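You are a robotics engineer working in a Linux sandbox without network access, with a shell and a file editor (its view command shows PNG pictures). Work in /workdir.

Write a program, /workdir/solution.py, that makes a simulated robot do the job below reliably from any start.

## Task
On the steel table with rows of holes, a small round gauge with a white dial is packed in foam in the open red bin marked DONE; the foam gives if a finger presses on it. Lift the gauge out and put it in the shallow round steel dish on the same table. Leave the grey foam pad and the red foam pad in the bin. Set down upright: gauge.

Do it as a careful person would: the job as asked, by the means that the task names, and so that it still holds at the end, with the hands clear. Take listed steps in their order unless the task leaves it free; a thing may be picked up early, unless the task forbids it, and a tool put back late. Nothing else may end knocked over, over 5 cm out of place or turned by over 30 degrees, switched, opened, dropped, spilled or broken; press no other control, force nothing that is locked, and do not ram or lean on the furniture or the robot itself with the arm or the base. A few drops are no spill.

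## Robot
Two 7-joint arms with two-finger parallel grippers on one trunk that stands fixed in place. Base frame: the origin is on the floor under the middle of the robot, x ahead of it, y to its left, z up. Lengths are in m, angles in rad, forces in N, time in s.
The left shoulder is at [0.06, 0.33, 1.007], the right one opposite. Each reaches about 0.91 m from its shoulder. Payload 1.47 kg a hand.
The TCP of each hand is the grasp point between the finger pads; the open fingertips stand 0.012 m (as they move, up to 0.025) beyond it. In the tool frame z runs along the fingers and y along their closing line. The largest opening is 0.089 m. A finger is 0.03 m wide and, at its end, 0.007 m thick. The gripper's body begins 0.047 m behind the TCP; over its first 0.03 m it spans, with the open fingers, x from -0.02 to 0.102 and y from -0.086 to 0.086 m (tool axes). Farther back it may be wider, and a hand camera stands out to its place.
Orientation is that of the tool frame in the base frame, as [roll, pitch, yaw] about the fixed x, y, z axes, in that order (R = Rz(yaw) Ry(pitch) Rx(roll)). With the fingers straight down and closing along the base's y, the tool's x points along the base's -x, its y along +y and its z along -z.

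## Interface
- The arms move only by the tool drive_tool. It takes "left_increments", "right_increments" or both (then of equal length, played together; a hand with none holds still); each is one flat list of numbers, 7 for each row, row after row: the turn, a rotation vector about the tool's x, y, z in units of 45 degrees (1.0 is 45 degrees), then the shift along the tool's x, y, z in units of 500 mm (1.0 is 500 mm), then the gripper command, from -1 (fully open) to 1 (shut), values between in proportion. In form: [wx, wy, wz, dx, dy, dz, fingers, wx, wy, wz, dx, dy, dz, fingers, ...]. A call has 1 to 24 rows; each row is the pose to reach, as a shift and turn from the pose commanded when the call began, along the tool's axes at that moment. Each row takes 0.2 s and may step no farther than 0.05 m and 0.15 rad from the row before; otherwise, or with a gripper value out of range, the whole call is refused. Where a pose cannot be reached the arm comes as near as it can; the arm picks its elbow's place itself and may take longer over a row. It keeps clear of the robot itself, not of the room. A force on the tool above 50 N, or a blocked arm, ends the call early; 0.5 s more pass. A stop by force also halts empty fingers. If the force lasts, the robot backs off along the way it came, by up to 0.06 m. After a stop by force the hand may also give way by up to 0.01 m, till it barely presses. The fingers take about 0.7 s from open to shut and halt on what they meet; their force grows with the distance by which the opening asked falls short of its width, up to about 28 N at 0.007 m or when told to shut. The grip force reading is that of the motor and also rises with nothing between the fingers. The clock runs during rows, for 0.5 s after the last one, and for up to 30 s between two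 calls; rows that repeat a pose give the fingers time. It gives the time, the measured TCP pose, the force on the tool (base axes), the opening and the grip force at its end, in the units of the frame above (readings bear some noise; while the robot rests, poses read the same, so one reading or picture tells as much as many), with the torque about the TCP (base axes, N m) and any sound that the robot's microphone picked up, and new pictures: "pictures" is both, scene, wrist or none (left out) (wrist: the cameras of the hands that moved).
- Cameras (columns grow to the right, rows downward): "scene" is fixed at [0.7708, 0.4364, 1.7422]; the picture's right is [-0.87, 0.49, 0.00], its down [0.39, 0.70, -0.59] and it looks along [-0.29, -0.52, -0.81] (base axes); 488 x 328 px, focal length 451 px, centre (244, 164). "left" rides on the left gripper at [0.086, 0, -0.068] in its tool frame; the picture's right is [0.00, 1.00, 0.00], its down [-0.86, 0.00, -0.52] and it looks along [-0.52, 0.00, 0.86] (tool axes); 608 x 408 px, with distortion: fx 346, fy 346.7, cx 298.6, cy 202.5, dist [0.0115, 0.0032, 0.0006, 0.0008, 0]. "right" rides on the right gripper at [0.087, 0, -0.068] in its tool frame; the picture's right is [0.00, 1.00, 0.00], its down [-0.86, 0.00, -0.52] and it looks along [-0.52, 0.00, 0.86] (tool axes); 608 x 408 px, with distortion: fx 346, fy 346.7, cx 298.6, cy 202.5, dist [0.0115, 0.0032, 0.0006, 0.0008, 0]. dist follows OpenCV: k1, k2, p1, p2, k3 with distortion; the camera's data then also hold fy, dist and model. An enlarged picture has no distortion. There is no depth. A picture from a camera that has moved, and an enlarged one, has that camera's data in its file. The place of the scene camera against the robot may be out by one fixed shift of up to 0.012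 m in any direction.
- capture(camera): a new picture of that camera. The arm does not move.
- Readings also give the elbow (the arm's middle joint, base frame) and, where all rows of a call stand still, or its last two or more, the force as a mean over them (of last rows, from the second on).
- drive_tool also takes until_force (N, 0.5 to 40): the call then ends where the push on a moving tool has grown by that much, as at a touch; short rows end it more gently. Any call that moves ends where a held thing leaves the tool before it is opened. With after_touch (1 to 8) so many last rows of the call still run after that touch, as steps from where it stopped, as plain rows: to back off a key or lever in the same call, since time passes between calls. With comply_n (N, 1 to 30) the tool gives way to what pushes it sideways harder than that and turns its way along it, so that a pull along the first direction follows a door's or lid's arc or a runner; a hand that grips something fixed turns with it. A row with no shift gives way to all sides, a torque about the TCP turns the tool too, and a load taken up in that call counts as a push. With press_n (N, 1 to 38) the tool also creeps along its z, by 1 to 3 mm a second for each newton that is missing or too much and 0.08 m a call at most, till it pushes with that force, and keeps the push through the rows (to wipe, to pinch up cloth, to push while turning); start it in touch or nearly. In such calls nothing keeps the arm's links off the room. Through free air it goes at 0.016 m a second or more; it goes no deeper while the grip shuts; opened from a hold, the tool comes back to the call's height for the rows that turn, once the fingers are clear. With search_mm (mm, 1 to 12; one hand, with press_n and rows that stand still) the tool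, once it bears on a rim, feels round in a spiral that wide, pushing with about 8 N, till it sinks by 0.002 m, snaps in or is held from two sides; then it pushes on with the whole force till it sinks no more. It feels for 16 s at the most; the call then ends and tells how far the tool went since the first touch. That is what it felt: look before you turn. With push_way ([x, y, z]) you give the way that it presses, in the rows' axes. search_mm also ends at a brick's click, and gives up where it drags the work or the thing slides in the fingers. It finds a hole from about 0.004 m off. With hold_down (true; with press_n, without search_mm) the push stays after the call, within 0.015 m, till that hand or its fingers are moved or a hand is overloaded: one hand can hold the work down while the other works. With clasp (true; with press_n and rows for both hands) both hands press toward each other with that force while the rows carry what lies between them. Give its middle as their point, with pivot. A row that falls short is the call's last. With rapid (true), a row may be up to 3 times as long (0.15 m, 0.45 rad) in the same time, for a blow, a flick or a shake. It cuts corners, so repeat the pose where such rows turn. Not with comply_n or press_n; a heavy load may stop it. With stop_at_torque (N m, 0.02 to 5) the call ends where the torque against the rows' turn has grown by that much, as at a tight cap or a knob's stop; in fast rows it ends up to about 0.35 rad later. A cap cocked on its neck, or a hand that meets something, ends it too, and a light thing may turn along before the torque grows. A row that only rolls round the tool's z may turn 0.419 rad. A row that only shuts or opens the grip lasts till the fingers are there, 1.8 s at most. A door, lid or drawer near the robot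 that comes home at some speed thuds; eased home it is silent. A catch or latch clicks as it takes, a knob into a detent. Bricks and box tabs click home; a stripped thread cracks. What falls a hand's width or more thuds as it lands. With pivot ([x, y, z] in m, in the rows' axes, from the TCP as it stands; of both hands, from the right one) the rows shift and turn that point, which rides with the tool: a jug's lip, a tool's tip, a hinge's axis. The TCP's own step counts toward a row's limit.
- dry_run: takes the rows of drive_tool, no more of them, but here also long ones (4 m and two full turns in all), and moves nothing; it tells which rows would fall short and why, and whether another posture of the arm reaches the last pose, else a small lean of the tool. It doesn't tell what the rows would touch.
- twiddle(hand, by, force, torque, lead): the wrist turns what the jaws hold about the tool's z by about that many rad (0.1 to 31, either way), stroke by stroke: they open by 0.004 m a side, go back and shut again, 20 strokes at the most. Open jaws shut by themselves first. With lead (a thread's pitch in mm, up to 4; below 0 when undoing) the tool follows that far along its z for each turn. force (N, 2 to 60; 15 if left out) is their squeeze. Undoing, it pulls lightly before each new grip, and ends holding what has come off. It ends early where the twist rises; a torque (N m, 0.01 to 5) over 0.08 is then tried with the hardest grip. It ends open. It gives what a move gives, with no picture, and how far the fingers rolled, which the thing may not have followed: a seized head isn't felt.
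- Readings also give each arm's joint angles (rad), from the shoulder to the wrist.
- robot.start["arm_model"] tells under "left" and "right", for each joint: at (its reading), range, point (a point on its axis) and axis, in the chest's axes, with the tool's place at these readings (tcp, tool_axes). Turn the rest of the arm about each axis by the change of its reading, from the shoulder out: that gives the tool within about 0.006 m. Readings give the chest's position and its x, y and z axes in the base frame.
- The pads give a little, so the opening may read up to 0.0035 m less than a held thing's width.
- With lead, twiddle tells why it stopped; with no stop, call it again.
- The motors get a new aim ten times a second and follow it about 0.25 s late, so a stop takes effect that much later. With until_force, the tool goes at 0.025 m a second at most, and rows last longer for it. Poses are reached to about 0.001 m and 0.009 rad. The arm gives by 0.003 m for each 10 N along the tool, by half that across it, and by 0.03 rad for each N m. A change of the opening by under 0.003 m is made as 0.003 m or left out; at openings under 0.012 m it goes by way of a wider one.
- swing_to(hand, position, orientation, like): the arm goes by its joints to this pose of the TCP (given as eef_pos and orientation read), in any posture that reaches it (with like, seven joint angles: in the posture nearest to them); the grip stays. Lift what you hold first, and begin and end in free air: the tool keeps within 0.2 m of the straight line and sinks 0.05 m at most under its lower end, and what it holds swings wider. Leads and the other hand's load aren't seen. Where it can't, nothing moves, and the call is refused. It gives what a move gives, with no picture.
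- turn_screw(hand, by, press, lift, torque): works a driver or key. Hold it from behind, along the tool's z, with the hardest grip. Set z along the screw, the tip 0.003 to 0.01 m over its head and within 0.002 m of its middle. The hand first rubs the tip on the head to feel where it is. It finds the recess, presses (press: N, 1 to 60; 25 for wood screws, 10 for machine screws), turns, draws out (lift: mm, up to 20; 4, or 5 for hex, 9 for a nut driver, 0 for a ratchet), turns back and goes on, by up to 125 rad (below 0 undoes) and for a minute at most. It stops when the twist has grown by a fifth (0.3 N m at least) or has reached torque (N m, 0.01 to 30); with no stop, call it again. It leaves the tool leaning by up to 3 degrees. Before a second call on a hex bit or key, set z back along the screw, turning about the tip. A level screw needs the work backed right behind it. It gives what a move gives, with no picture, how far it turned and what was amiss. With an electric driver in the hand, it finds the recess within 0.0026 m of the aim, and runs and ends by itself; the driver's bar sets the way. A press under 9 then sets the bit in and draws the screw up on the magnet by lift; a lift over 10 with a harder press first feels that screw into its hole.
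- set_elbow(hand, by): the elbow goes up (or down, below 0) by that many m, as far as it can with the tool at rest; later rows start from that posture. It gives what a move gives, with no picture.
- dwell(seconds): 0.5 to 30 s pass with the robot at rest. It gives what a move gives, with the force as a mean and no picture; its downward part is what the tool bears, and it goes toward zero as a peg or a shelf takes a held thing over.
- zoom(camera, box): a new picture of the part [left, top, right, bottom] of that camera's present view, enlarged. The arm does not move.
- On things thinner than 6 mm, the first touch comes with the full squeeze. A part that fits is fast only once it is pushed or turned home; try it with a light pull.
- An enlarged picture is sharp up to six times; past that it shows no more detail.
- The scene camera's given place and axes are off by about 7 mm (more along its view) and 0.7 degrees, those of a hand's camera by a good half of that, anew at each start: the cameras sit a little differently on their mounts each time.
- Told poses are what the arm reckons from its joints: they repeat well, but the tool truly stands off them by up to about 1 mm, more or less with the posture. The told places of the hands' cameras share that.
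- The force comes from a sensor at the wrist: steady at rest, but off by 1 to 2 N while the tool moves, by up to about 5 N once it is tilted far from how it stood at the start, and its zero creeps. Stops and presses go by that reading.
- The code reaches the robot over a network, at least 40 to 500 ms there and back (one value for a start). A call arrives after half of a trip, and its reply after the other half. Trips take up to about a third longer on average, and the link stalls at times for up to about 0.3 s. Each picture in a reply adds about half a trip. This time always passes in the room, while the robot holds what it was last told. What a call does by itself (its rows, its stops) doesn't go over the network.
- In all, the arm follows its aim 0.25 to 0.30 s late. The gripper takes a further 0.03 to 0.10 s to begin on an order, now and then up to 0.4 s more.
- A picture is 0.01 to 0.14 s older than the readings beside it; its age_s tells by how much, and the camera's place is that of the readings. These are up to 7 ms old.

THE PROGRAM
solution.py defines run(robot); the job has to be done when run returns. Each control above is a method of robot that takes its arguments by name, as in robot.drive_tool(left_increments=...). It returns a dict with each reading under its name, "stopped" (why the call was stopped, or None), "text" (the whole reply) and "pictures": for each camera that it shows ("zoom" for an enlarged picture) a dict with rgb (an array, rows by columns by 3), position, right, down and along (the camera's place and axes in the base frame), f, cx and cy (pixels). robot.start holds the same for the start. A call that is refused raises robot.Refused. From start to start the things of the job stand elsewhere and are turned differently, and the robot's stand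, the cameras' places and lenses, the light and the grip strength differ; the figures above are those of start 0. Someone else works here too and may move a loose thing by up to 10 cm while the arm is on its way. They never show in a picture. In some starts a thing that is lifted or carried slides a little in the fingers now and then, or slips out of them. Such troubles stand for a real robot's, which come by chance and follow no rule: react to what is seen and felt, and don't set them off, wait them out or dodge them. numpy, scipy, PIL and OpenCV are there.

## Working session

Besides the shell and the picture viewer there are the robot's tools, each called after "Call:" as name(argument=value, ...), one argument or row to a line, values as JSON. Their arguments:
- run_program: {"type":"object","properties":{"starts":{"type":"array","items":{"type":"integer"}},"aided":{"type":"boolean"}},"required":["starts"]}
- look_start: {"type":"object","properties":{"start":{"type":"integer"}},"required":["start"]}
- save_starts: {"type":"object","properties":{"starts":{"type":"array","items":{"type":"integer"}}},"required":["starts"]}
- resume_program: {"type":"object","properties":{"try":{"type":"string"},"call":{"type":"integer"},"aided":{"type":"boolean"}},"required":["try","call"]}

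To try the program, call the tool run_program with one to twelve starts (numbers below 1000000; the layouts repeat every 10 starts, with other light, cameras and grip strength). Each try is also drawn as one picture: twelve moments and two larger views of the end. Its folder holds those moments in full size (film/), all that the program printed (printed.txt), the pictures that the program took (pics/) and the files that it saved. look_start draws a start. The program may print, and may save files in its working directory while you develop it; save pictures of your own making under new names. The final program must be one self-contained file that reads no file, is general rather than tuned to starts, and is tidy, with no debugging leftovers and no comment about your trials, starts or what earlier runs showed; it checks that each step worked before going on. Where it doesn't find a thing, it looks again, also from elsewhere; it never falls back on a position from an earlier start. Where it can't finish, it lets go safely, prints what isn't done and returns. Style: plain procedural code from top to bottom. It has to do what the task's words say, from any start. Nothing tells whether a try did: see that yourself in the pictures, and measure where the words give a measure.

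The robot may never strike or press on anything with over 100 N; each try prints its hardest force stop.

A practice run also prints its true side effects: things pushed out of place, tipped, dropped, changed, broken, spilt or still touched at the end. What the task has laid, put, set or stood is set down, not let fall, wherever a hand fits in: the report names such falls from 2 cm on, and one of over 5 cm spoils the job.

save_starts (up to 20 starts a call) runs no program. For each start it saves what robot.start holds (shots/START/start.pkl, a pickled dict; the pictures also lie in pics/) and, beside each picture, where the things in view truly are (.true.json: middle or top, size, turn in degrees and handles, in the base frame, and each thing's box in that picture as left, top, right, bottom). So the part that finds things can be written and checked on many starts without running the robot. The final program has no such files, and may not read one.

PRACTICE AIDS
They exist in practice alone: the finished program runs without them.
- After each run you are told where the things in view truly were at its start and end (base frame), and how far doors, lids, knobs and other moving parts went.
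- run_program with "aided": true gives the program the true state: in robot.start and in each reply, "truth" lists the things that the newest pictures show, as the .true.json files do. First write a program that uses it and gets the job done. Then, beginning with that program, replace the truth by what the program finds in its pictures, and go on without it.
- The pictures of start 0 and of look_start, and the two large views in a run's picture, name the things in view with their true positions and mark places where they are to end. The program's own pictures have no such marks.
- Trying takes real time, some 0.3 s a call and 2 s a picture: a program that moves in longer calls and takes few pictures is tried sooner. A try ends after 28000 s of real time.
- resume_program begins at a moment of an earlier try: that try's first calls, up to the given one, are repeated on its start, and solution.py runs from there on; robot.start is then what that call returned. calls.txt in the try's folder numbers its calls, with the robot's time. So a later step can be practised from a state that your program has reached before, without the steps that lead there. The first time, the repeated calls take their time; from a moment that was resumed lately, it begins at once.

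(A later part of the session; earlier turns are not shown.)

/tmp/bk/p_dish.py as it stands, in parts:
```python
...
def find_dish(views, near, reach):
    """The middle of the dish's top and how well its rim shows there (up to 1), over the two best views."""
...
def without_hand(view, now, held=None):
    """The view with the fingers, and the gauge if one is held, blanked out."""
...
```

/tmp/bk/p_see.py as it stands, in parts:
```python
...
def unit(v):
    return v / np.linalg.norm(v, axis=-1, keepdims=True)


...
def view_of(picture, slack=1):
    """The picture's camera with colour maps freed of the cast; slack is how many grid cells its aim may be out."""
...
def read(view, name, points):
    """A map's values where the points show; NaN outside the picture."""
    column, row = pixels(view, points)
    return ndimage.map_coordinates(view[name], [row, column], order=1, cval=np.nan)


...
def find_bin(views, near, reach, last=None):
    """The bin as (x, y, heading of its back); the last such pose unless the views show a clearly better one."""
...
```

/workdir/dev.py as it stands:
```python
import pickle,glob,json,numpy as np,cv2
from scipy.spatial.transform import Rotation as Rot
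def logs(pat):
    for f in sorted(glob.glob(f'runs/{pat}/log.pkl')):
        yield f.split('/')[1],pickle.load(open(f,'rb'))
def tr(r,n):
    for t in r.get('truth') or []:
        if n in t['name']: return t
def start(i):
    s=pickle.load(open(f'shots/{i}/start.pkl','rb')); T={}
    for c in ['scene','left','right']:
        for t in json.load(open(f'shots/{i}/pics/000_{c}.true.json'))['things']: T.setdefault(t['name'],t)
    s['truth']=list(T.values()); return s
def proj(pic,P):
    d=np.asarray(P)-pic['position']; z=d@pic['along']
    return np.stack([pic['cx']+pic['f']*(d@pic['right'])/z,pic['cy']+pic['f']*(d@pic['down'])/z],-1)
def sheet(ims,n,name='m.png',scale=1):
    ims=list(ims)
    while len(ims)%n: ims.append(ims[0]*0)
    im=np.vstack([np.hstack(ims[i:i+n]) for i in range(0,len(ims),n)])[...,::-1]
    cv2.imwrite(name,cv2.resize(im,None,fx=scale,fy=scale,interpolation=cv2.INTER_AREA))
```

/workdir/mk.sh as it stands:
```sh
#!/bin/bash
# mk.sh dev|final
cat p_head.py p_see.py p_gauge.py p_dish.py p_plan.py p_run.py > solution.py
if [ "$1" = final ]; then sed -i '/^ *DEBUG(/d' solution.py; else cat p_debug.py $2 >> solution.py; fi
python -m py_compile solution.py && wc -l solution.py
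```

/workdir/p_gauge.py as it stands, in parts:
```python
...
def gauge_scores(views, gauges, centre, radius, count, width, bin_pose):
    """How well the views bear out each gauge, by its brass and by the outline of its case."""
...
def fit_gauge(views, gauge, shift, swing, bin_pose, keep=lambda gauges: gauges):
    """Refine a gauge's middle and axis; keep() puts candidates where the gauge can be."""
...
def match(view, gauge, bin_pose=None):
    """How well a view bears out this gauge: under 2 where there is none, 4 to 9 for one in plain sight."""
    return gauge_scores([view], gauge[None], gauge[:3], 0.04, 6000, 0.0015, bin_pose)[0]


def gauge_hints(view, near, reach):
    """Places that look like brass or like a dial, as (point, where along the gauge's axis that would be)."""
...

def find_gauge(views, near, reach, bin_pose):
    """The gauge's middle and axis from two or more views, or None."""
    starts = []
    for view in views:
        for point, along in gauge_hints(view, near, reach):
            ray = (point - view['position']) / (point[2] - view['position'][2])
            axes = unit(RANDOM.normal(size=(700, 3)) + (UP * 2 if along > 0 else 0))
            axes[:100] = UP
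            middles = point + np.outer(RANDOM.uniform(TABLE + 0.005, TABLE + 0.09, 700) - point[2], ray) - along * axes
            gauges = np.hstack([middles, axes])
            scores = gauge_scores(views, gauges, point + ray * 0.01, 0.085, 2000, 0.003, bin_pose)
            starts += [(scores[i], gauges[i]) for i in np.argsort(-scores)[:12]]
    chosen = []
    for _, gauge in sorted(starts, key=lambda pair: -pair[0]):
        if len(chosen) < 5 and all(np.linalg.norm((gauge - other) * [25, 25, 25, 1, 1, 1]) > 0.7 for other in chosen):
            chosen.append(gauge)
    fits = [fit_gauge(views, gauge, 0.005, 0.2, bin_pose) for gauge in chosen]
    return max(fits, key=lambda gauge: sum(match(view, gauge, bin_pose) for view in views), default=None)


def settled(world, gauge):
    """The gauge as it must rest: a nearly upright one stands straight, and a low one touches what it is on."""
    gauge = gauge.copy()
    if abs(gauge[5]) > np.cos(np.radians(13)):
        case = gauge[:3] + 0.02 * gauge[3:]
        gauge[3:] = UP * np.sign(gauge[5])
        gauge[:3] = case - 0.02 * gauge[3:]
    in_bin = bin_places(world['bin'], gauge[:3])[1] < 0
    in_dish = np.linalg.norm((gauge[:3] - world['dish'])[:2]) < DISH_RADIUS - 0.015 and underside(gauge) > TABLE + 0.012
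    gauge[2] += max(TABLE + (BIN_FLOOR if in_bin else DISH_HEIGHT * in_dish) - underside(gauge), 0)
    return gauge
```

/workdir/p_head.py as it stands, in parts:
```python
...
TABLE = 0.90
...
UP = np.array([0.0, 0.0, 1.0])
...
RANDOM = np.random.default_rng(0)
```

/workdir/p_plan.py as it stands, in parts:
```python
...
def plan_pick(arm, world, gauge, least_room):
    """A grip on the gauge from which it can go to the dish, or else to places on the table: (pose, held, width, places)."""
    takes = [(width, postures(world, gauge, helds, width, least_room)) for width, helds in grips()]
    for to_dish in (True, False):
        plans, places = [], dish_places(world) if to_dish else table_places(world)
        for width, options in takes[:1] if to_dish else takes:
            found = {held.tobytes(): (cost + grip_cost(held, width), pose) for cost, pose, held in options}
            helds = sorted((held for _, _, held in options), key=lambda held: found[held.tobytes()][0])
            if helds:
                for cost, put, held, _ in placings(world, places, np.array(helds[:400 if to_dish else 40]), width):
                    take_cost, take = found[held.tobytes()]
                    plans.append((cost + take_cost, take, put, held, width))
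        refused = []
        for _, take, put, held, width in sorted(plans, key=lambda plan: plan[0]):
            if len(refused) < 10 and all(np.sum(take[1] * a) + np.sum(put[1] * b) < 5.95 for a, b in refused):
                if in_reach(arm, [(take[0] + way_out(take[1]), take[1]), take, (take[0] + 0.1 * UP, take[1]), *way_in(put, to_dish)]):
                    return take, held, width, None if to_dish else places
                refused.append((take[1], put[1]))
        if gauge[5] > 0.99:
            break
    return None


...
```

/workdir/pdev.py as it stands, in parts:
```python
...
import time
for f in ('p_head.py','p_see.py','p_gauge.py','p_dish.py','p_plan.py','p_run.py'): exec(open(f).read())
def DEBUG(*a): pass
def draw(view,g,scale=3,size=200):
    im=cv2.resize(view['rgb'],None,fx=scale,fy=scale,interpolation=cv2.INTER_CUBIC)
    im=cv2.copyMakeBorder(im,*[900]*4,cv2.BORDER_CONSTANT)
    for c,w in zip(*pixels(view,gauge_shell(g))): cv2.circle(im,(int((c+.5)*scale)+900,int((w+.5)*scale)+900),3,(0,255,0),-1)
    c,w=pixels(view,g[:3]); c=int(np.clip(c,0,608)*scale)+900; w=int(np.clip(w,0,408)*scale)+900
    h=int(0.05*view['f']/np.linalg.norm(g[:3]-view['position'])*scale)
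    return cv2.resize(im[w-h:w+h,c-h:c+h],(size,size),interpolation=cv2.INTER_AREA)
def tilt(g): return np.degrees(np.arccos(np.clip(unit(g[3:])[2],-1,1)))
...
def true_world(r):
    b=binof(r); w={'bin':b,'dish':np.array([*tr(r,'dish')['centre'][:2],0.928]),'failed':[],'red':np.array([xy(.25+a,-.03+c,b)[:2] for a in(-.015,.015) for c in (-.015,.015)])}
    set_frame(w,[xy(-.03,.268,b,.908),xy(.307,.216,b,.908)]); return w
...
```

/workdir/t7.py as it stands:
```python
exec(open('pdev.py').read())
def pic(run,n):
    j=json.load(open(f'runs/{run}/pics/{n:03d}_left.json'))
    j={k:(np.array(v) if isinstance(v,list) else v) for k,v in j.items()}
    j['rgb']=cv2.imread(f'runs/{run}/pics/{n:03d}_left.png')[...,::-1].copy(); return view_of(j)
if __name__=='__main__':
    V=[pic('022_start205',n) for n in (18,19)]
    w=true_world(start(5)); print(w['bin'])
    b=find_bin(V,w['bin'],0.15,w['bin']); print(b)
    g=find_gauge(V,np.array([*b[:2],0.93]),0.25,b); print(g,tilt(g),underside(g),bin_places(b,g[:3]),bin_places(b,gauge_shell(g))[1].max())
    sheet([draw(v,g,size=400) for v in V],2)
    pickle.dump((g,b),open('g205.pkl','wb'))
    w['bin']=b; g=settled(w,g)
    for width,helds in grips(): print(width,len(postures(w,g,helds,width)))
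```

View /workdir/m.png

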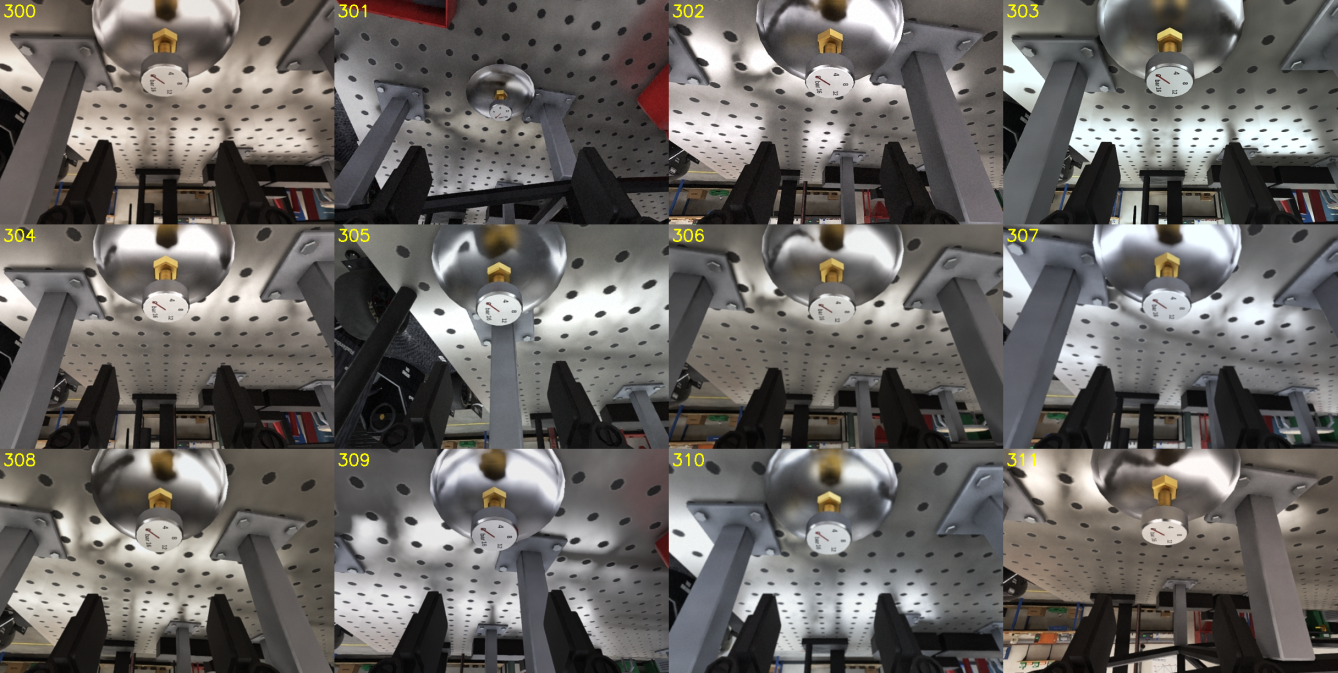

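View /workdir/runs/026_start301/film.png

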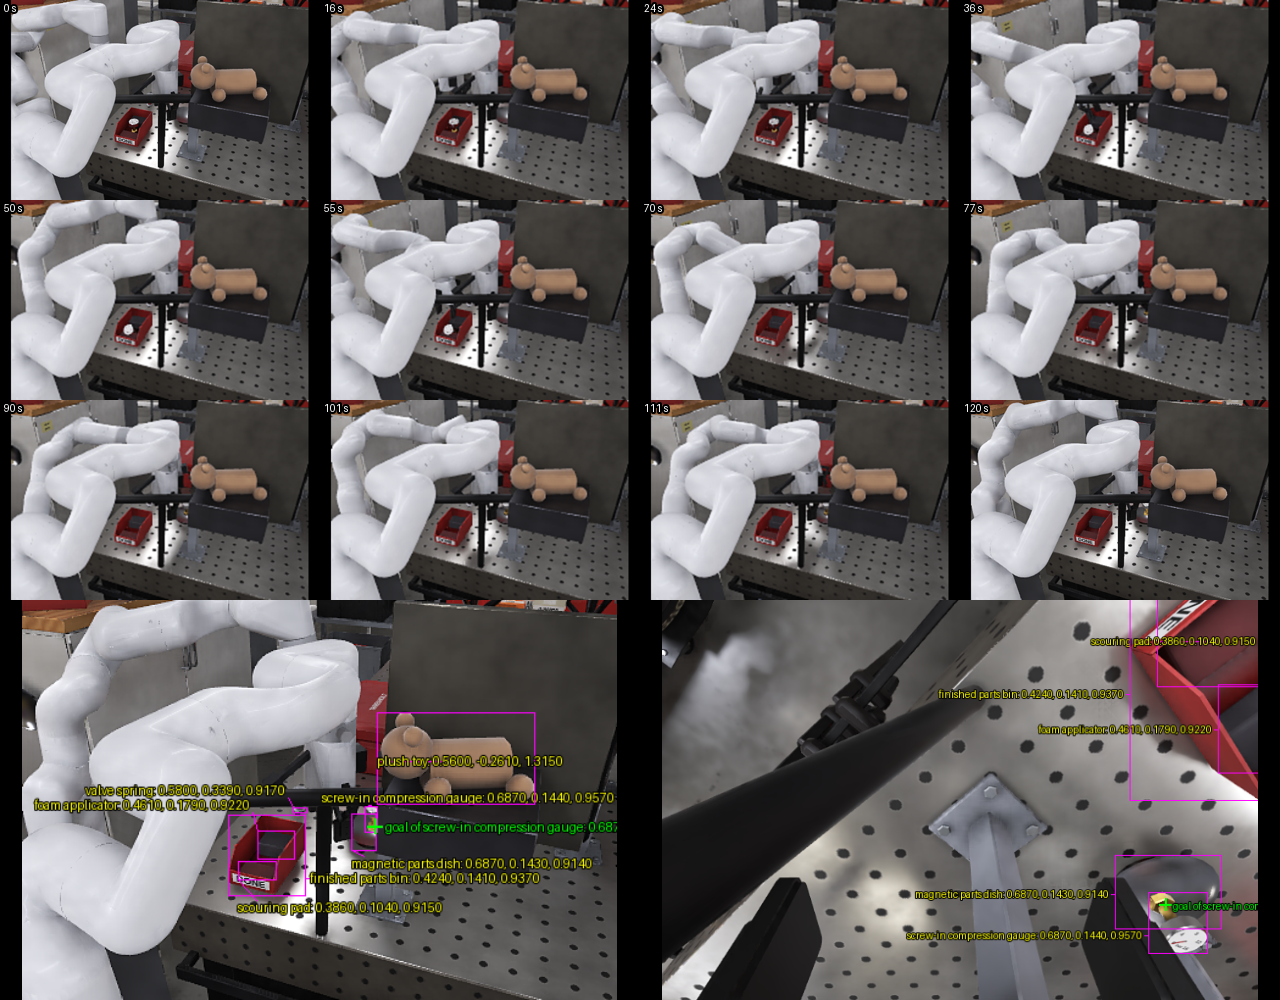

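```bash
cd /workdir && cat runs/026_start301/calls.txt | tr '\n' ';'; ls runs/026_start301/pics/*left.png | xargs -n1 basename | tr '\n' ' '; python - <<'E'
from dev import *
ims=[]
for f in sorted(glob.glob(f'runs/026_start301/pics/*_left.png'))[-12:]:
    im=cv2.imread(f)[...,::-1].copy(); cv2.putText(im,f[-12:-9],(5,30),0,1,(255,255,0),2); ims.append(im)
sheet(ims,3,scale=0.7)
E
```

```text
1 3.2 s drive_tool;2 9.0 s drive_tool;3 11.6 s drive_tool;4 15.8 s drive_tool;5 18.9 s drive_tool;6 23.6 s dry_run;7 25.7 s drive_tool;8 30.5 s drive_tool;9 32.3 s drive_tool;10 34.1 s drive_tool;11 35.2 s dwell;12 36.4 s drive_tool;13 37.6 s drive_tool;14 41.2 s drive_tool;15 44.3 s drive_tool;16 48.5 s drive_tool;17 50.0 s dry_run;18 55.0 s drive_tool;19 59.8 s drive_tool;20 61.3 s drive_tool;21 64.0 s drive_tool;22 65.2 s dry_run;23 70.0 s drive_tool;24 74.8 s drive_tool;25 77.1 s drive_tool;26 79.6 s drive_tool;27 82.6 s drive_tool;28 84.1 s drive_tool;29 87.0 s drive_tool;30 89.6 s drive_tool;31 93.7 s drive_tool;32 95.4 s dry_run;33 100.9 s drive_tool;34 104.3 s drive_tool;35 105.8 s drive_tool;36 111.4 s drive_tool;37 113.4 s drive_tool;38 116.0 s drive_tool;39 120.0 s drive_tool;000_left.png 004_left.png 005_left.png 007_left.png 010_left.png 014_left.png 018_left.png 019_left.png 020_left.png 022_left.png 025_left.png 030_left.png 032_left.png 035_left.png 038_left.png 040_left.png 041_left.png 042_left.png 044_left.png 049_left.png 050_left.png 053_left.png 054_left.png 055_left.png 
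```

View /workdir/m.png

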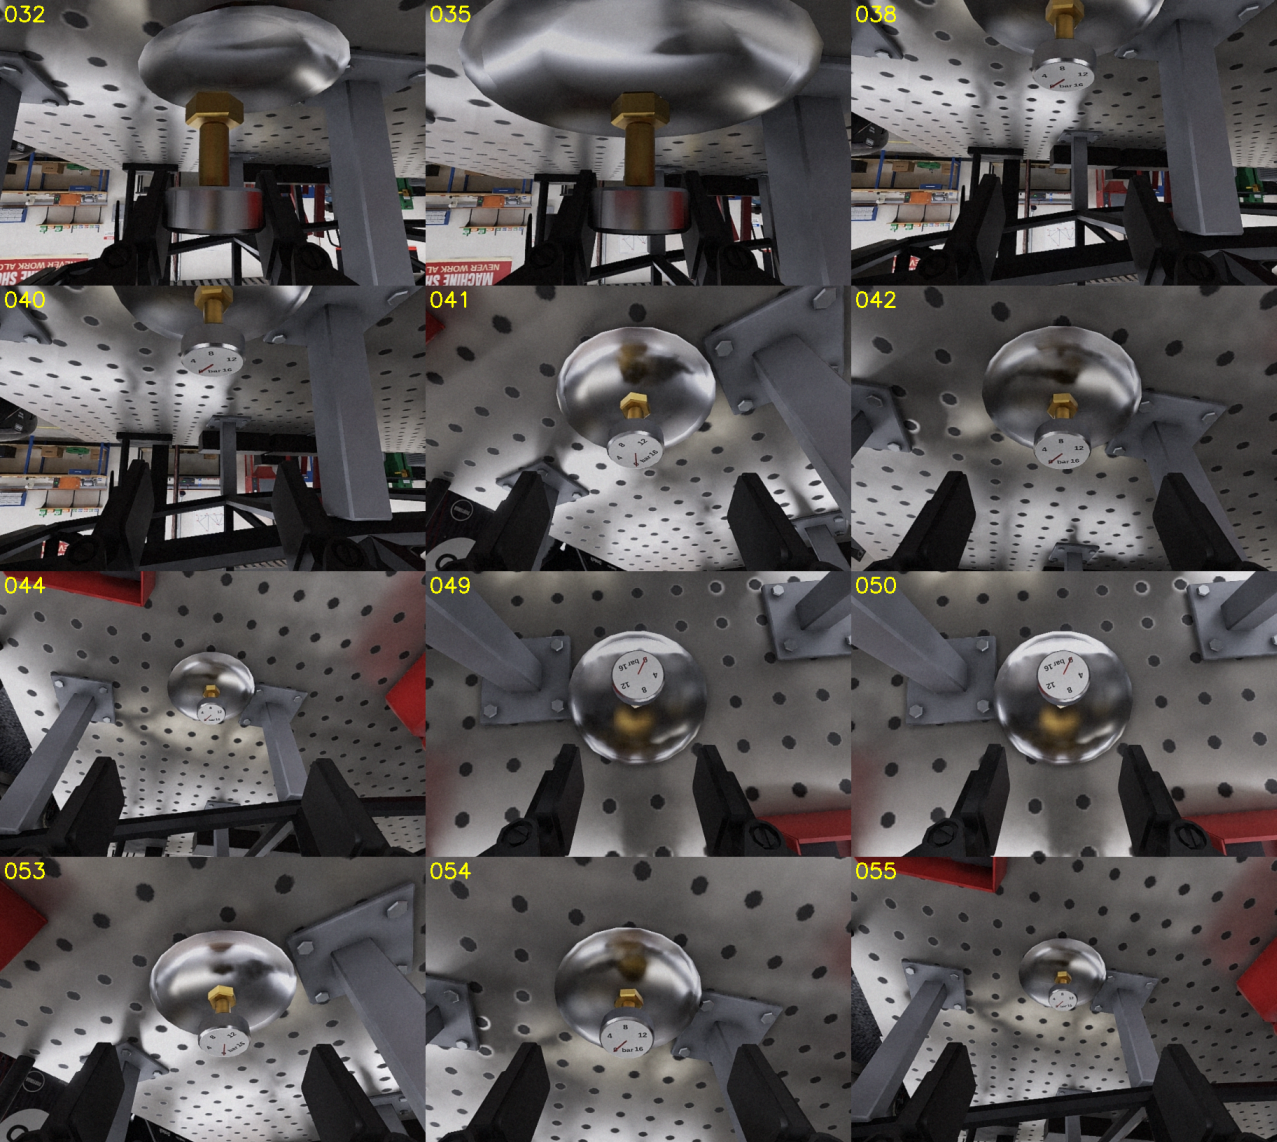

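```bash
cd /workdir && cat > t11.py <<'E'
exec(open('t7.py').read().split("if __name__")[0])
w=true_world(start(1)); ims=[]
for pair in ((41,42),(53,54)):
    V=[pic('026_start301',n) for n in pair]
    t=fit_gauge(V,np.array([.687,.144,.957,0,0,1.]),.003,.05,w['bin']); print('true-ish',t.round(3),[round(match(v,t,w['bin']),1) for v in V])
    for k in range(5):
        g=find_gauge(V,np.array([.687,.144,.93]),0.25,w['bin']); print(g.round(3),round(tilt(g)),[round(match(v,g,w['bin']),1) for v in V])
        ims+=[draw(v,g) for v in V]
    print([[(p.round(3),a) for p,a in gauge_hints(v,np.array([.687,.144,.93]),.25)] for v in V])
    for n in (44,55): print(find_dish([pic('026_start301',n)],w['dish'],.13),find_dish([pic('026_start301',n)],w['dish'],.008))
sheet(ims,10,scale=.6)
E
python t11.py
```

```text
true-ish [ 0.69   0.144  0.956 -0.034  0.018  0.999] [np.float64(5.2), np.float64(5.9)]
[ 0.676  0.165  0.937 -0.54   0.815  0.209] 78 [np.float64(4.1), np.float64(3.7)]
[ 0.69   0.144  0.956 -0.037  0.02   0.999] 2 [np.float64(5.2), np.float64(5.9)]
[ 0.69   0.144  0.956 -0.033  0.017  0.999] 2 [np.float64(5.2), np.float64(5.9)]
[ 0.69   0.144  0.956 -0.036  0.019  0.999] 2 [np.float64(5.1), np.float64(5.9)]
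[ 0.69   0.144  0.956 -0.036  0.019  0.999] 2 [np.float64(5.1), np.float64(5.9)]
[[(array([0.689, 0.142, 0.93 ]), -0.014), (array([0.675, 0.19 , 0.93 ]), -0.014)], [(array([0.691, 0.144, 0.93 ]), -0.014)]]
(array([0.693, 0.143, 0.928]), np.float32(0.65198743)) (array([0.691, 0.143, 0.928]), np.float32(0.6333548))
(array([0.693, 0.143, 0.928]), np.float32(0.62806016)) (array([0.691, 0.143, 0.928]), np.float32(0.6252865))
true-ish [ 0.689  0.144  0.958 -0.017  0.016  1.   ] [np.float64(5.9), np.float64(4.3)]
[ 0.689  0.144  0.958 -0.015  0.015  1.   ] 1 [np.float64(5.9), np.float64(4.4)]
[ 0.689  0.144  0.958 -0.011  0.021  1.   ] 1 [np.float64(5.9), np.float64(4.4)]
[ 0.689  0.144  0.958 -0.017  0.016  1.   ] 1 [np.float64(5.9), np.float64(4.4)]
[ 0.689  0.144  0.957 -0.014  0.021  1.   ] 1 [np.float64(5.9), np.float64(4.3)]
[ 0.689  0.144  0.958 -0.011  0.02   1.   ] 1 [np.float64(5.9), np.float64(4.3)]
[[(array([0.691, 0.14 , 0.93 ]), -0.014)], [(array([0.687, 0.146, 0.93 ]), -0.014), (array([0.647, 0.176, 0.93 ]), -0.014)]]
(array([0.693, 0.143, 0.928]), np.float32(0.65198743)) (array([0.691, 0.143, 0.928]), np.float32(0.6333548))
(array([0.693, 0.143, 0.928]), np.float32(0.62806016)) (array([0.691, 0.143, 0.928]), np.float32(0.6252865))
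```

```bash
cd /workdir && python - <<'E'
s=open('p_gauge.py').read()
old=s[s.index("def find_gauge"):s.index("def settled")]
open('old_find.py','w').write(old.replace('def find_gauge','def find_old'))
new='''def find_gauge(views, near, reach, bin_pose):
    """The gauge's middle and axis from two or more views, or None; the likeliest upright place is always tried."""
    starts = []
    for view in views:
        for point, along in gauge_hints(view, near, reach):
            ray = (point - view['position']) / (point[2] - view['position'][2])
            axes = unit(RANDOM.normal(size=(900, 3)) + (UP * 2 if along > 0 else 0))
            axes[:200] = UP
            middles = point + np.outer(RANDOM.uniform(TABLE + 0.005, TABLE + 0.09, 900) - point[2], ray)
            gauges = np.hstack([middles - (along + RANDOM.uniform(-0.01, 0.004, (900, 1))) * axes, axes])
            scores = gauge_scores(views, gauges, point + ray * 0.01, 0.085, 2000, 0.003, bin_pose)
            starts += [(scores[i], gauges[i]) for i in [*np.argsort(-scores)[:12], np.argmax(scores[:200])]]
    starts = [gauge for _, gauge in sorted(starts, key=lambda pair: -pair[0])]
    chosen = [gauge for gauge in starts if gauge[5] == 1][:1]
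    for gauge in starts:
        if len(chosen) < 7 and all(np.linalg.norm((gauge - other) * [25, 25, 25, 1, 1, 1]) > 0.7 for other in chosen):
            chosen.append(gauge)
    fits = [fit_gauge(views, gauge, 0.005, 0.2, bin_pose) for gauge in chosen]
    return max(fits, key=lambda gauge: sum(match(view, gauge, bin_pose) for view in views), default=None)


'''
open('p_gauge.py','w').write(s.replace(old,new))
E
cat > t12.py <<'E'
exec(open('t7.py').read().split("if __name__")[0]); exec(open('old_find.py').read())
import re,os
from multiprocessing import Pool
def cases():
    for name,L in logs('0[12]*'):
        f=f'runs/{name}/debug.txt'
        if name<'017' or not os.path.exists(f): continue
        P=[r for r in L if 'left' in (r.get('pictures') or {}) and 'left_eef_pos' in r]
        for k,m in enumerate(re.finditer(r'seen t(\d+) \[([^\]]*)\]',open(f).read())):
            if k==0 and int(name.split('start')[1])%4: continue
            i=[j for j,r in enumerate(P) if abs(r['clock']-int(m[1]))<=0.55]
            if i: yield name,m[1],P[i[-1]-1],P[i[-1]],np.array(eval(m[2]))
def work(c):
    name,t,a,b,p=c
    if isinstance(a,int): V=[pic(name,a),pic(name,b)]
    else: V=[without_hand(view_of(r['pictures']['left']),r) for r in (a,b)]
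    bn=true_world(start(int(name.split('start')[1])%10))['bin']; bn=find_bin(V,bn,.15,bn)
    out=[]
    for f in (find_old,find_gauge):
        t0=time.process_time(); r=[]
        for k in range(4 if not isinstance(a,int) else 15):
            g=f(V,p+RANDOM.normal(size=3)*.01,.25,bn); r.append(0 if g is None else np.mean([match(v,g,bn) for v in V]))
        out.append((np.array(r),(time.process_time()-t0)/len(r)))
    return name,t,out
if __name__=='__main__':
    C=list(cases())+[('026_start301',0,41,42,np.array([.687,.144,.93]))]; print(len(C),flush=True)
    with Pool(2) as P: R=P.map(work,C,1)
    bad=[0,0]
    for name,t,out in R:
        best=max(o[0].max() for o in out); n=[int((o[0]<best-.6).sum()) for o in out]
        if best>3.5: bad=np.add(bad,n)
        if any(n): print(name,t,round(best,1),n,[o[0].min().round(1) for o in out])
    print(bad,[np.mean([r[2][i][1] for r in R]) for i in (0,1)])
E
time python t12.py
```

```text
60
Still running in the background as job /tmp/bash_jobs.1000/001cb62deb38 (pid 6365).
```

```bash
cat /tmp/bash_jobs.1000/001cb62deb38/stdout /tmp/bash_jobs.1000/001cb62deb38/stderr
```

```text
60
[0 0] [np.float64(3.4839230289877765), np.float64(3.8828913308691684)]

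real	15m35.100s
user	30m15.375s
sys	0m35.175s
```

```bash
cd /workdir && cat > t13.py <<'E'
exec(open('t7.py').read().split("if __name__")[0]); exec(open('old_find.py').read())
from multiprocessing import Pool
w=true_world(start(1)); V=[pic('026_start301',n) for n in (41,42)]
def work(f):
    f=globals()[f]; r=[]
    for k in range(80):
        g=f(V,np.array([.687,.144,.93]),0.25,w['bin']); r.append(tilt(g)>13)
    return sum(r)
if __name__=='__main__':
    with Pool(2) as P: print(P.map(work,['find_old','find_gauge']))
E
time OMP_NUM_THREADS=1 OPENBLAS_NUM_THREADS=1 python t13.py
```

```text
[np.int64(28), np.int64(0)]
real	1m43.964s
user	3m5.313s
sys	0m10.659s
```

```bash
cd /workdir && python - <<'E'
s=open('p_plan.py').read()
s=s.replace('''    """A grip on the gauge from which it can go to the dish, or else to places on the table: (pose, held, width, places)."""''',
'''    """A grip on the gauge as (pose, held, width, places), or None.

    There are no places if that grip can stand it in the dish; else they are where it can be put down on the table."""''')
open('p_plan.py','w').write(s)
E
./mk.sh final && md5sum solution.py && grep -c DEBUG solution.py; sed -n '/^def do_job/,$p' solution.py
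```

```text
1088 solution.py
ef4ad2044a923931e92726a7bedf3b90  solution.py
0
def do_job(arm):
    """Gives what is left undone, or None."""
    world = survey(arm)
    if world is None:
        return 'the red bin or the steel dish was not found, so the gauge was not moved'
    guess, last, no_grip = np.array([*world['bin'][:2], TABLE + BIN_FLOOR + HALF_GAUGE]), None, 0
    for attempt in range(16):
        gauge = locate_gauge(arm, world, guess)
        if gauge is None:
            return 'the gauge was not found, so it is not in the dish'
        if attempt:
            look_for_dish(arm, world)
        gauge = settled(world, gauge)
        if stands_in_dish(world, gauge):
            return None
        for least_room in (0.002, -0.001, -0.005):  # in a tight spot a finger may have to brush the bin's wall
            plan = plan_pick(arm, world, gauge, least_room)
            if plan is not None:
                break
        else:
            guess, no_grip = gauge[:3], no_grip + 1
            if no_grip == 3:
                return 'there is no room to grip the gauge and stand it in the dish'
            continue
        pose, held, width, places = plan
        recheck = last is None or np.linalg.norm(gauge[:3] - last[:3]) > 0.005
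        last, arm['lost_at'] = gauge, gauge[:3]
        held = take(arm, world, gauge, pose, held, width, recheck)
        if held is not None:
            if grip_offset(held, width)[2] > 0.02 and gauge[5] > 0.99 and attempt < 4:
                print('The gauge has slid to the fingertips; setting it back for a new grip.')
                places = [(0.0, gauge)]
            left = set_down(arm, world, held, width, places)
            if left is not None and places is None:
                left = gauge_near(arm, world, left)
                dish_seen = update_dish(world, without_hand(hand_view(arm), arm['now']))
                if left is not None and dish_seen and stands_in_dish(world, left):
                    return None
        guess = np.array([*arm['lost_at'][:2], TABLE + 0.03])
        travel(arm, world, pose_of(arm['now']))
    return 'the gauge does not stand in the dish after many attempts'


def run(robot):
    arm = {'robot': robot, 'now': robot.start, 'opening': WIDEST, 'offset': np.zeros(3), 'offset_fit': 0.4}
    try:
        undone = do_job(arm)
    except robot.Refused as refusal:
        undone = f'the gauge may not be in the dish, since a move was refused ({refusal})'
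        if arm['opening'] == 0:
            put_down_here(arm, arm['now']['left_grip_width'])
    print(f'Not done: {undone}.' if undone else 'The gauge stands upright in the dish.')
```

Call:
run_program(
  starts=[400,401,402,403,404,405,406,407,408,409,410,411],
)

```text
start 400: the program ran to its end; ended at 50 s after 16 calls; force stops 0; side effects: none; picture: runs/027_start400/film.png
truly, at the start (base frame, m): screw-in compression gauge middle [0.53, 0.106, 0.933], turned -45.0 degrees; magnetic parts dish middle [0.744, 0.04, 0.914], turned -113.0 degrees; foam applicator middle [0.567, 0.143, 0.922]; scouring pad middle [0.494, 0.07, 0.915]; finished parts bin middle [0.53, 0.106, 0.937], turned -45.0 degrees; red valve spring retainer middle [0.686, 0.304, 0.955], slid to -0.0 (shut 0.0, open 0.016)
truly, at the end (base frame, m): screw-in compression gauge middle [0.745, 0.037, 0.957], turned -48.0 degrees; magnetic parts dish middle [0.744, 0.04, 0.914], turned -113.0 degrees; foam applicator middle [0.568, 0.143, 0.922]; scouring pad middle [0.494, 0.07, 0.915]; finished parts bin middle [0.53, 0.106, 0.937], turned -45.0 degrees; red valve spring retainer middle [0.686, 0.304, 0.955], slid to -0.0 (shut 0.0, open 0.016); valve spring middle [0.686, 0.304, 0.917], turned -45.0 degrees
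truly, parts that move: red valve spring retainer slides from 0 (shut) to 16 (open) mm: -0 at the start, -0 to -0 on the way, -0 at the end
The gauge stands upright in the dish.

start 401: the program ran to its end; ended at 51 s after 16 calls; force stops 0; side effects: none; picture: runs/027_start401/film.png
truly, at the start (base frame, m): screw-in compression gauge middle [0.424, 0.142, 0.933], turned -45.0 degrees; magnetic parts dish middle [0.687, 0.143, 0.914], turned -131.0 degrees; foam applicator middle [0.461, 0.178, 0.922]; scouring pad middle [0.387, 0.105, 0.915]; finished parts bin middle [0.424, 0.142, 0.937], turned -45.0 degrees; red valve spring retainer middle [0.58, 0.34, 0.955], slid to -0.0 (shut 0.0, open 0.016); valve spring middle [0.58, 0.34, 0.917], turned -45.0 degrees
truly, at the end (base frame, m): screw-in compression gauge middle [0.689, 0.142, 0.957], turned -31.0 degrees; magnetic parts dish middle [0.687, 0.143, 0.914], turned -131.0 degrees; foam applicator middle [0.461, 0.179, 0.922]; scouring pad middle [0.388, 0.105, 0.915]; red valve spring retainer middle [0.58, 0.34, 0.955], slid to -0.0 (shut 0.0, open 0.016); valve spring middle [0.58, 0.34, 0.917], turned -45.0 degrees; finished parts bin middle [0.424, 0.142, 0.937], turned -45.0 degrees
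truly, parts that move: red valve spring retainer slides from 0 (shut) to 16 (open) mm: -0 at the start, -0 to -0 on the way, -0 at the end
The gauge stands upright in the dish.

start 402: the program ran to its end; ended at 57 s after 16 calls; force stops 0; side effects: none; picture: runs/027_start402/film.png
truly, at the start (base frame, m): screw-in compression gauge middle [0.46, 0.106, 0.933], turned -45.0 degrees; magnetic parts dish middle [0.725, 0.106, 0.914], turned -95.0 degrees; foam applicator middle [0.496, 0.143, 0.922]; scouring pad middle [0.423, 0.07, 0.915]; finished parts bin middle [0.46, 0.106, 0.937], turned -45.0 degrees; red valve spring retainer middle [0.615, 0.304, 0.955], slid to -0.0 (shut 0.0, open 0.016); plush toy middle [0.595, -0.296, 1.315], turned -20.0 degrees; valve spring middle [0.615, 0.304, 0.917], turned -45.0 degrees
truly, at the end (base frame, m): screw-in compression gauge middle [0.727, 0.108, 0.957], turned -36.0 degrees; magnetic parts dish middle [0.725, 0.106, 0.914], turned -95.0 degrees; foam applicator middle [0.497, 0.142, 0.922]; scouring pad middle [0.423, 0.07, 0.915]; red valve spring retainer middle [0.615, 0.304, 0.955], slid to -0.0 (shut 0.0, open 0.016); valve spring middle [0.615, 0.304, 0.917], turned -45.0 degrees; finished parts bin middle [0.459, 0.106, 0.937], turned -45.0 degrees; plush toy middle [0.595, -0.296, 1.315], turned -20.0 degrees
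truly, parts that move: red valve spring retainer slides from 0 (shut) to 16 (open) mm: -0 at the start, -0 to -0 on the way, -0 at the end
The gauge stands upright in the dish.

start 403: the program ran to its end; ended at 51 s after 16 calls; force stops 0; side effects: none; picture: runs/027_start403/film.png
truly, at the start (base frame, m): screw-in compression gauge middle [0.495, 0.071, 0.933], turned -45.0 degrees; magnetic parts dish middle [0.712, 0.005, 0.914], turned -88.0 degrees; foam applicator middle [0.532, 0.108, 0.922]; scouring pad middle [0.458, 0.034, 0.915]; finished parts bin middle [0.495, 0.071, 0.937], turned -45.0 degrees; red valve spring retainer middle [0.65, 0.269, 0.955], slid to -0.0 (shut 0.0, open 0.016); valve spring middle [0.65, 0.269, 0.917], turned -45.0 degrees
truly, at the end (base frame, m): screw-in compression gauge middle [0.711, 0.004, 0.957], turned -45.0 degrees; magnetic parts dish middle [0.712, 0.005, 0.914], turned -88.0 degrees; foam applicator middle [0.533, 0.108, 0.922]; scouring pad middle [0.458, 0.034, 0.915]; finished parts bin middle [0.495, 0.071, 0.937], turned -45.0 degrees; red valve spring retainer middle [0.65, 0.269, 0.955], slid to -0.0 (shut 0.0, open 0.016); valve spring middle [0.65, 0.269, 0.917], turned -45.0 degrees
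truly, parts that move: red valve spring retainer slides from 0 (shut) to 16 (open) mm: -0 at the start, -0 to -0 on the way, -0 at the end
The gauge stands upright in the dish.

start 404: the program ran to its end; ended at 82 s after 27 calls; force stops 0; side effects: none; picture: runs/027_start404/film.png
truly, at the start (base frame, m): screw-in compression gauge middle [0.46, 0.106, 0.933], turned -45.0 degrees; magnetic parts dish middle [0.681, 0.055, 0.914], turned -8.0 degrees; foam applicator middle [0.496, 0.143, 0.922]; scouring pad middle [0.423, 0.07, 0.915]; finished parts bin middle [0.46, 0.106, 0.937], turned -45.0 degrees; red valve spring retainer middle [0.615, 0.304, 0.955], slid to -0.0 (shut 0.0, open 0.016); valve spring middle [0.615, 0.304, 0.917], turned -45.0 degrees
truly, at the end (base frame, m): screw-in compression gauge middle [0.68, 0.056, 0.957], turned -44.0 degrees; magnetic parts dish middle [0.681, 0.055, 0.914], turned -8.0 degrees; foam applicator middle [0.496, 0.144, 0.922]; scouring pad middle [0.423, 0.07, 0.915]; finished parts bin middle [0.46, 0.106, 0.937], turned -45.0 degrees; red valve spring retainer middle [0.615, 0.304, 0.955], slid to -0.0 (shut 0.0, open 0.016); valve spring middle [0.615, 0.304, 0.917], turned -45.0 degrees
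truly, parts that move: red valve spring retainer slides from 0 (shut) to 16 (open) mm: -0 at the start, -0 to -0 on the way, -0 at the end
The gauge slipped out of the fingers.
The gauge stands upright in the dish.

start 405: the program ran to its end; ended at 56 s after 16 calls; force stops 0; side effects: none; picture: runs/027_start405/film.png
truly, at the start (base frame, m): screw-in compression gauge middle [0.424, 0.141, 0.933], turned -45.0 degrees; magnetic parts dish middle [0.52, 0.021, 0.914], turned 125.0 degrees; foam applicator middle [0.461, 0.178, 0.922]; scouring pad middle [0.387, 0.105, 0.915]; finished parts bin middle [0.424, 0.141, 0.937], turned -45.0 degrees; red valve spring retainer middle [0.58, 0.339, 0.955], slid to -0.0 (shut 0.0, open 0.016); valve spring middle [0.58, 0.339, 0.917], turned -45.0 degrees
truly, at the end (base frame, m): screw-in compression gauge middle [0.518, 0.021, 0.957], turned -55.0 degrees; magnetic parts dish middle [0.52, 0.021, 0.914], turned 125.0 degrees; foam applicator middle [0.461, 0.179, 0.922]; scouring pad middle [0.388, 0.105, 0.915]; finished parts bin middle [0.424, 0.141, 0.937], turned -45.0 degrees; red valve spring retainer middle [0.58, 0.339, 0.955], slid to -0.0 (shut 0.0, open 0.016); valve spring middle [0.58, 0.339, 0.917], turned -45.0 degrees
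truly, parts that move: red valve spring retainer slides from 0 (shut) to 16 (open) mm: -0 at the start, -0 to -0 on the way, -0 at the end
The gauge stands upright in the dish.

start 406: the program ran to its end; ended at 52 s after 16 calls; force stops 0; side effects: none; picture: runs/027_start406/film.png
truly, at the start (base frame, m): screw-in compression gauge middle [0.495, 0.071, 0.933], turned -45.0 degrees; magnetic parts dish middle [0.733, 0.028, 0.914], turned 26.0 degrees; foam applicator middle [0.532, 0.107, 0.922]; scouring pad middle [0.458, 0.034, 0.915]; finished parts bin middle [0.495, 0.071, 0.937], turned -45.0 degrees; red valve spring retainer middle [0.651, 0.269, 0.955], slid to -0.0 (shut 0.0, open 0.016); plush toy middle [0.63, -0.332, 1.315], turned -20.0 degrees; valve spring middle [0.651, 0.269, 0.917], turned -45.0 degrees
truly, at the end (base frame, m): screw-in compression gauge middle [0.732, 0.028, 0.957], turned -44.0 degrees; magnetic parts dish middle [0.733, 0.028, 0.914], turned 26.0 degrees; foam applicator middle [0.532, 0.107, 0.922]; scouring pad middle [0.458, 0.034, 0.915]; red valve spring retainer middle [0.651, 0.269, 0.955], slid to -0.0 (shut 0.0, open 0.016); finished parts bin middle [0.495, 0.071, 0.937], turned -45.0 degrees; valve spring middle [0.651, 0.269, 0.917], turned -45.0 degrees; plush toy middle [0.63, -0.332, 1.315], turned -20.0 degrees
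truly, parts that move: red valve spring retainer slides from 0 (shut) to 16 (open) mm: -0 at the start, -0 to -0 on the way, -0 at the end
The gauge stands upright in the dish.

start 407: the program ran to its end; ended at 58 s after 16 calls; force stops 0; side effects: none; picture: runs/027_start407/film.png
truly, at the start (base frame, m): screw-in compression gauge middle [0.495, 0.142, 0.933], turned -45.0 degrees; magnetic parts dish middle [0.707, 0.058, 0.914], turned 158.0 degrees; foam applicator middle [0.532, 0.178, 0.922]; scouring pad middle [0.458, 0.105, 0.915]; finished parts bin middle [0.495, 0.142, 0.937], turned -45.0 degrees; red valve spring retainer middle [0.65, 0.34, 0.955], slid to -0.0 (shut 0.0, open 0.016)
truly, at the end (base frame, m): screw-in compression gauge middle [0.704, 0.059, 0.957], turned -55.0 degrees; magnetic parts dish middle [0.707, 0.058, 0.914], turned 158.0 degrees; foam applicator middle [0.532, 0.178, 0.922]; scouring pad middle [0.458, 0.105, 0.915]; finished parts bin middle [0.495, 0.142, 0.937], turned -45.0 degrees; red valve spring retainer middle [0.65, 0.34, 0.955], slid to -0.0 (shut 0.0, open 0.016); valve spring middle [0.65, 0.34, 0.917], turned -45.0 degrees
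truly, parts that move: red valve spring retainer slides from 0 (shut) to 16 (open) mm: -0 at the start, -0 to -0 on the way, -0 at the end
The gauge stands upright in the dish.

start 408: the program ran to its end; ended at 51 s after 16 calls; force stops 0; side effects: none; picture: runs/027_start408/film.png
truly, at the start (base frame, m): screw-in compression gauge middle [0.46, 0.177, 0.933], turned -45.0 degrees; magnetic parts dish middle [0.68, 0.176, 0.914], turned -124.0 degrees; foam applicator middle [0.496, 0.214, 0.922]; scouring pad middle [0.423, 0.14, 0.915]; finished parts bin middle [0.46, 0.177, 0.937], turned -45.0 degrees; red valve spring retainer middle [0.615, 0.375, 0.955], slid to -0.0 (shut 0.0, open 0.016); valve spring middle [0.615, 0.375, 0.917], turned -45.0 degrees
truly, at the end (base frame, m): screw-in compression gauge middle [0.677, 0.176, 0.957], turned -33.0 degrees; magnetic parts dish middle [0.68, 0.176, 0.914], turned -124.0 degrees; foam applicator middle [0.497, 0.214, 0.922]; scouring pad middle [0.423, 0.14, 0.915]; red valve spring retainer middle [0.615, 0.375, 0.955], slid to -0.0 (shut 0.0, open 0.016); finished parts bin middle [0.46, 0.177, 0.937], turned -45.0 degrees; valve spring middle [0.615, 0.375, 0.917], turned -45.0 degrees
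truly, parts that move: red valve spring retainer slides from 0 (shut) to 16 (open) mm: -0 at the start, -0 to -0 on the way, -0 at the end
The gauge stands upright in the dish.

start 409: the program ran to its end; ended at 52 s after 16 calls; force stops 0; side effects: none; picture: runs/027_start409/film.png
truly, at the start (base frame, m): screw-in compression gauge middle [0.46, 0.106, 0.933], turned -45.0 degrees; magnetic parts dish middle [0.698, 0.2, 0.914], turned 120.0 degrees; foam applicator middle [0.496, 0.143, 0.922]; scouring pad middle [0.423, 0.07, 0.915]; finished parts bin middle [0.46, 0.106, 0.937], turned -45.0 degrees; red valve spring retainer middle [0.615, 0.304, 0.955], slid to -0.0 (shut 0.0, open 0.016)
truly, at the end (base frame, m): screw-in compression gauge middle [0.698, 0.2, 0.957], turned -35.0 degrees; magnetic parts dish middle [0.698, 0.2, 0.914], turned 120.0 degrees; foam applicator middle [0.497, 0.144, 0.922]; scouring pad middle [0.423, 0.07, 0.915]; red valve spring retainer middle [0.615, 0.304, 0.955], slid to -0.0 (shut 0.0, open 0.016); valve spring middle [0.615, 0.304, 0.917], turned -45.0 degrees; finished parts bin middle [0.46, 0.106, 0.937], turned -45.0 degrees
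truly, parts that move: red valve spring retainer slides from 0 (shut) to 16 (open) mm: -0 at the start, -0 to -0 on the way, -0 at the end
The gauge stands upright in the dish.

start 410: the program ran to its end; ended at 50 s after 16 calls; force stops 0; side effects: none; picture: runs/027_start410/film.png
truly, at the start (base frame, m): screw-in compression gauge middle [0.53, 0.106, 0.933], turned -45.0 degrees; magnetic parts dish middle [0.744, 0.04, 0.914], turned -113.0 degrees; foam applicator middle [0.567, 0.143, 0.922]; scouring pad middle [0.494, 0.07, 0.915]; finished parts bin middle [0.53, 0.106, 0.937], turned -45.0 degrees; red valve spring retainer middle [0.686, 0.304, 0.955], slid to -0.0 (shut 0.0, open 0.016); plush toy middle [0.666, -0.296, 1.315], turned -20.0 degrees; valve spring middle [0.686, 0.304, 0.917], turned -45.0 degrees
truly, at the end (base frame, m): screw-in compression gauge middle [0.744, 0.038, 0.957], turned -35.0 degrees; magnetic parts dish middle [0.744, 0.04, 0.914], turned -113.0 degrees; foam applicator middle [0.568, 0.143, 0.922]; scouring pad middle [0.494, 0.07, 0.915]; finished parts bin middle [0.53, 0.106, 0.937], turned -45.0 degrees; red valve spring retainer middle [0.686, 0.304, 0.955], slid to -0.0 (shut 0.0, open 0.016); valve spring middle [0.686, 0.304, 0.917], turned -45.0 degrees; plush toy middle [0.666, -0.296, 1.315], turned -20.0 degrees
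truly, parts that move: red valve spring retainer slides from 0 (shut) to 16 (open) mm: -0 at the start, -0 to -0 on the way, -0 at the end
The gauge stands upright in the dish.

start 411: the program ran to its end; ended at 50 s after 16 calls; force stops 0; side effects: none; picture: runs/027_start411/film.png
truly, at the start (base frame, m): screw-in compression gauge middle [0.424, 0.142, 0.933], turned -45.0 degrees; magnetic parts dish middle [0.687, 0.143, 0.914], turned -131.0 degrees; foam applicator middle [0.461, 0.178, 0.922]; scouring pad middle [0.387, 0.105, 0.915]; finished parts bin middle [0.424, 0.142, 0.937], turned -45.0 degrees; red valve spring retainer middle [0.58, 0.34, 0.955], slid to -0.0 (shut 0.0, open 0.016); valve spring middle [0.58, 0.34, 0.917], turned -45.0 degrees
truly, at the end (base frame, m): screw-in compression gauge middle [0.683, 0.144, 0.957], turned -37.0 degrees; magnetic parts dish middle [0.687, 0.143, 0.914], turned -131.0 degrees; foam applicator middle [0.462, 0.179, 0.922]; scouring pad middle [0.388, 0.105, 0.915]; red valve spring retainer middle [0.58, 0.34, 0.955], slid to -0.0 (shut 0.0, open 0.016); valve spring middle [0.58, 0.34, 0.917], turned -45.0 degrees; finished parts bin middle [0.424, 0.142, 0.937], turned -45.0 degrees
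truly, parts that move: red valve spring retainer slides from 0 (shut) to 16 (open) mm: -0 at the start, -0 to -0 on the way, -0 at the end
The gauge stands upright in the dish.
```

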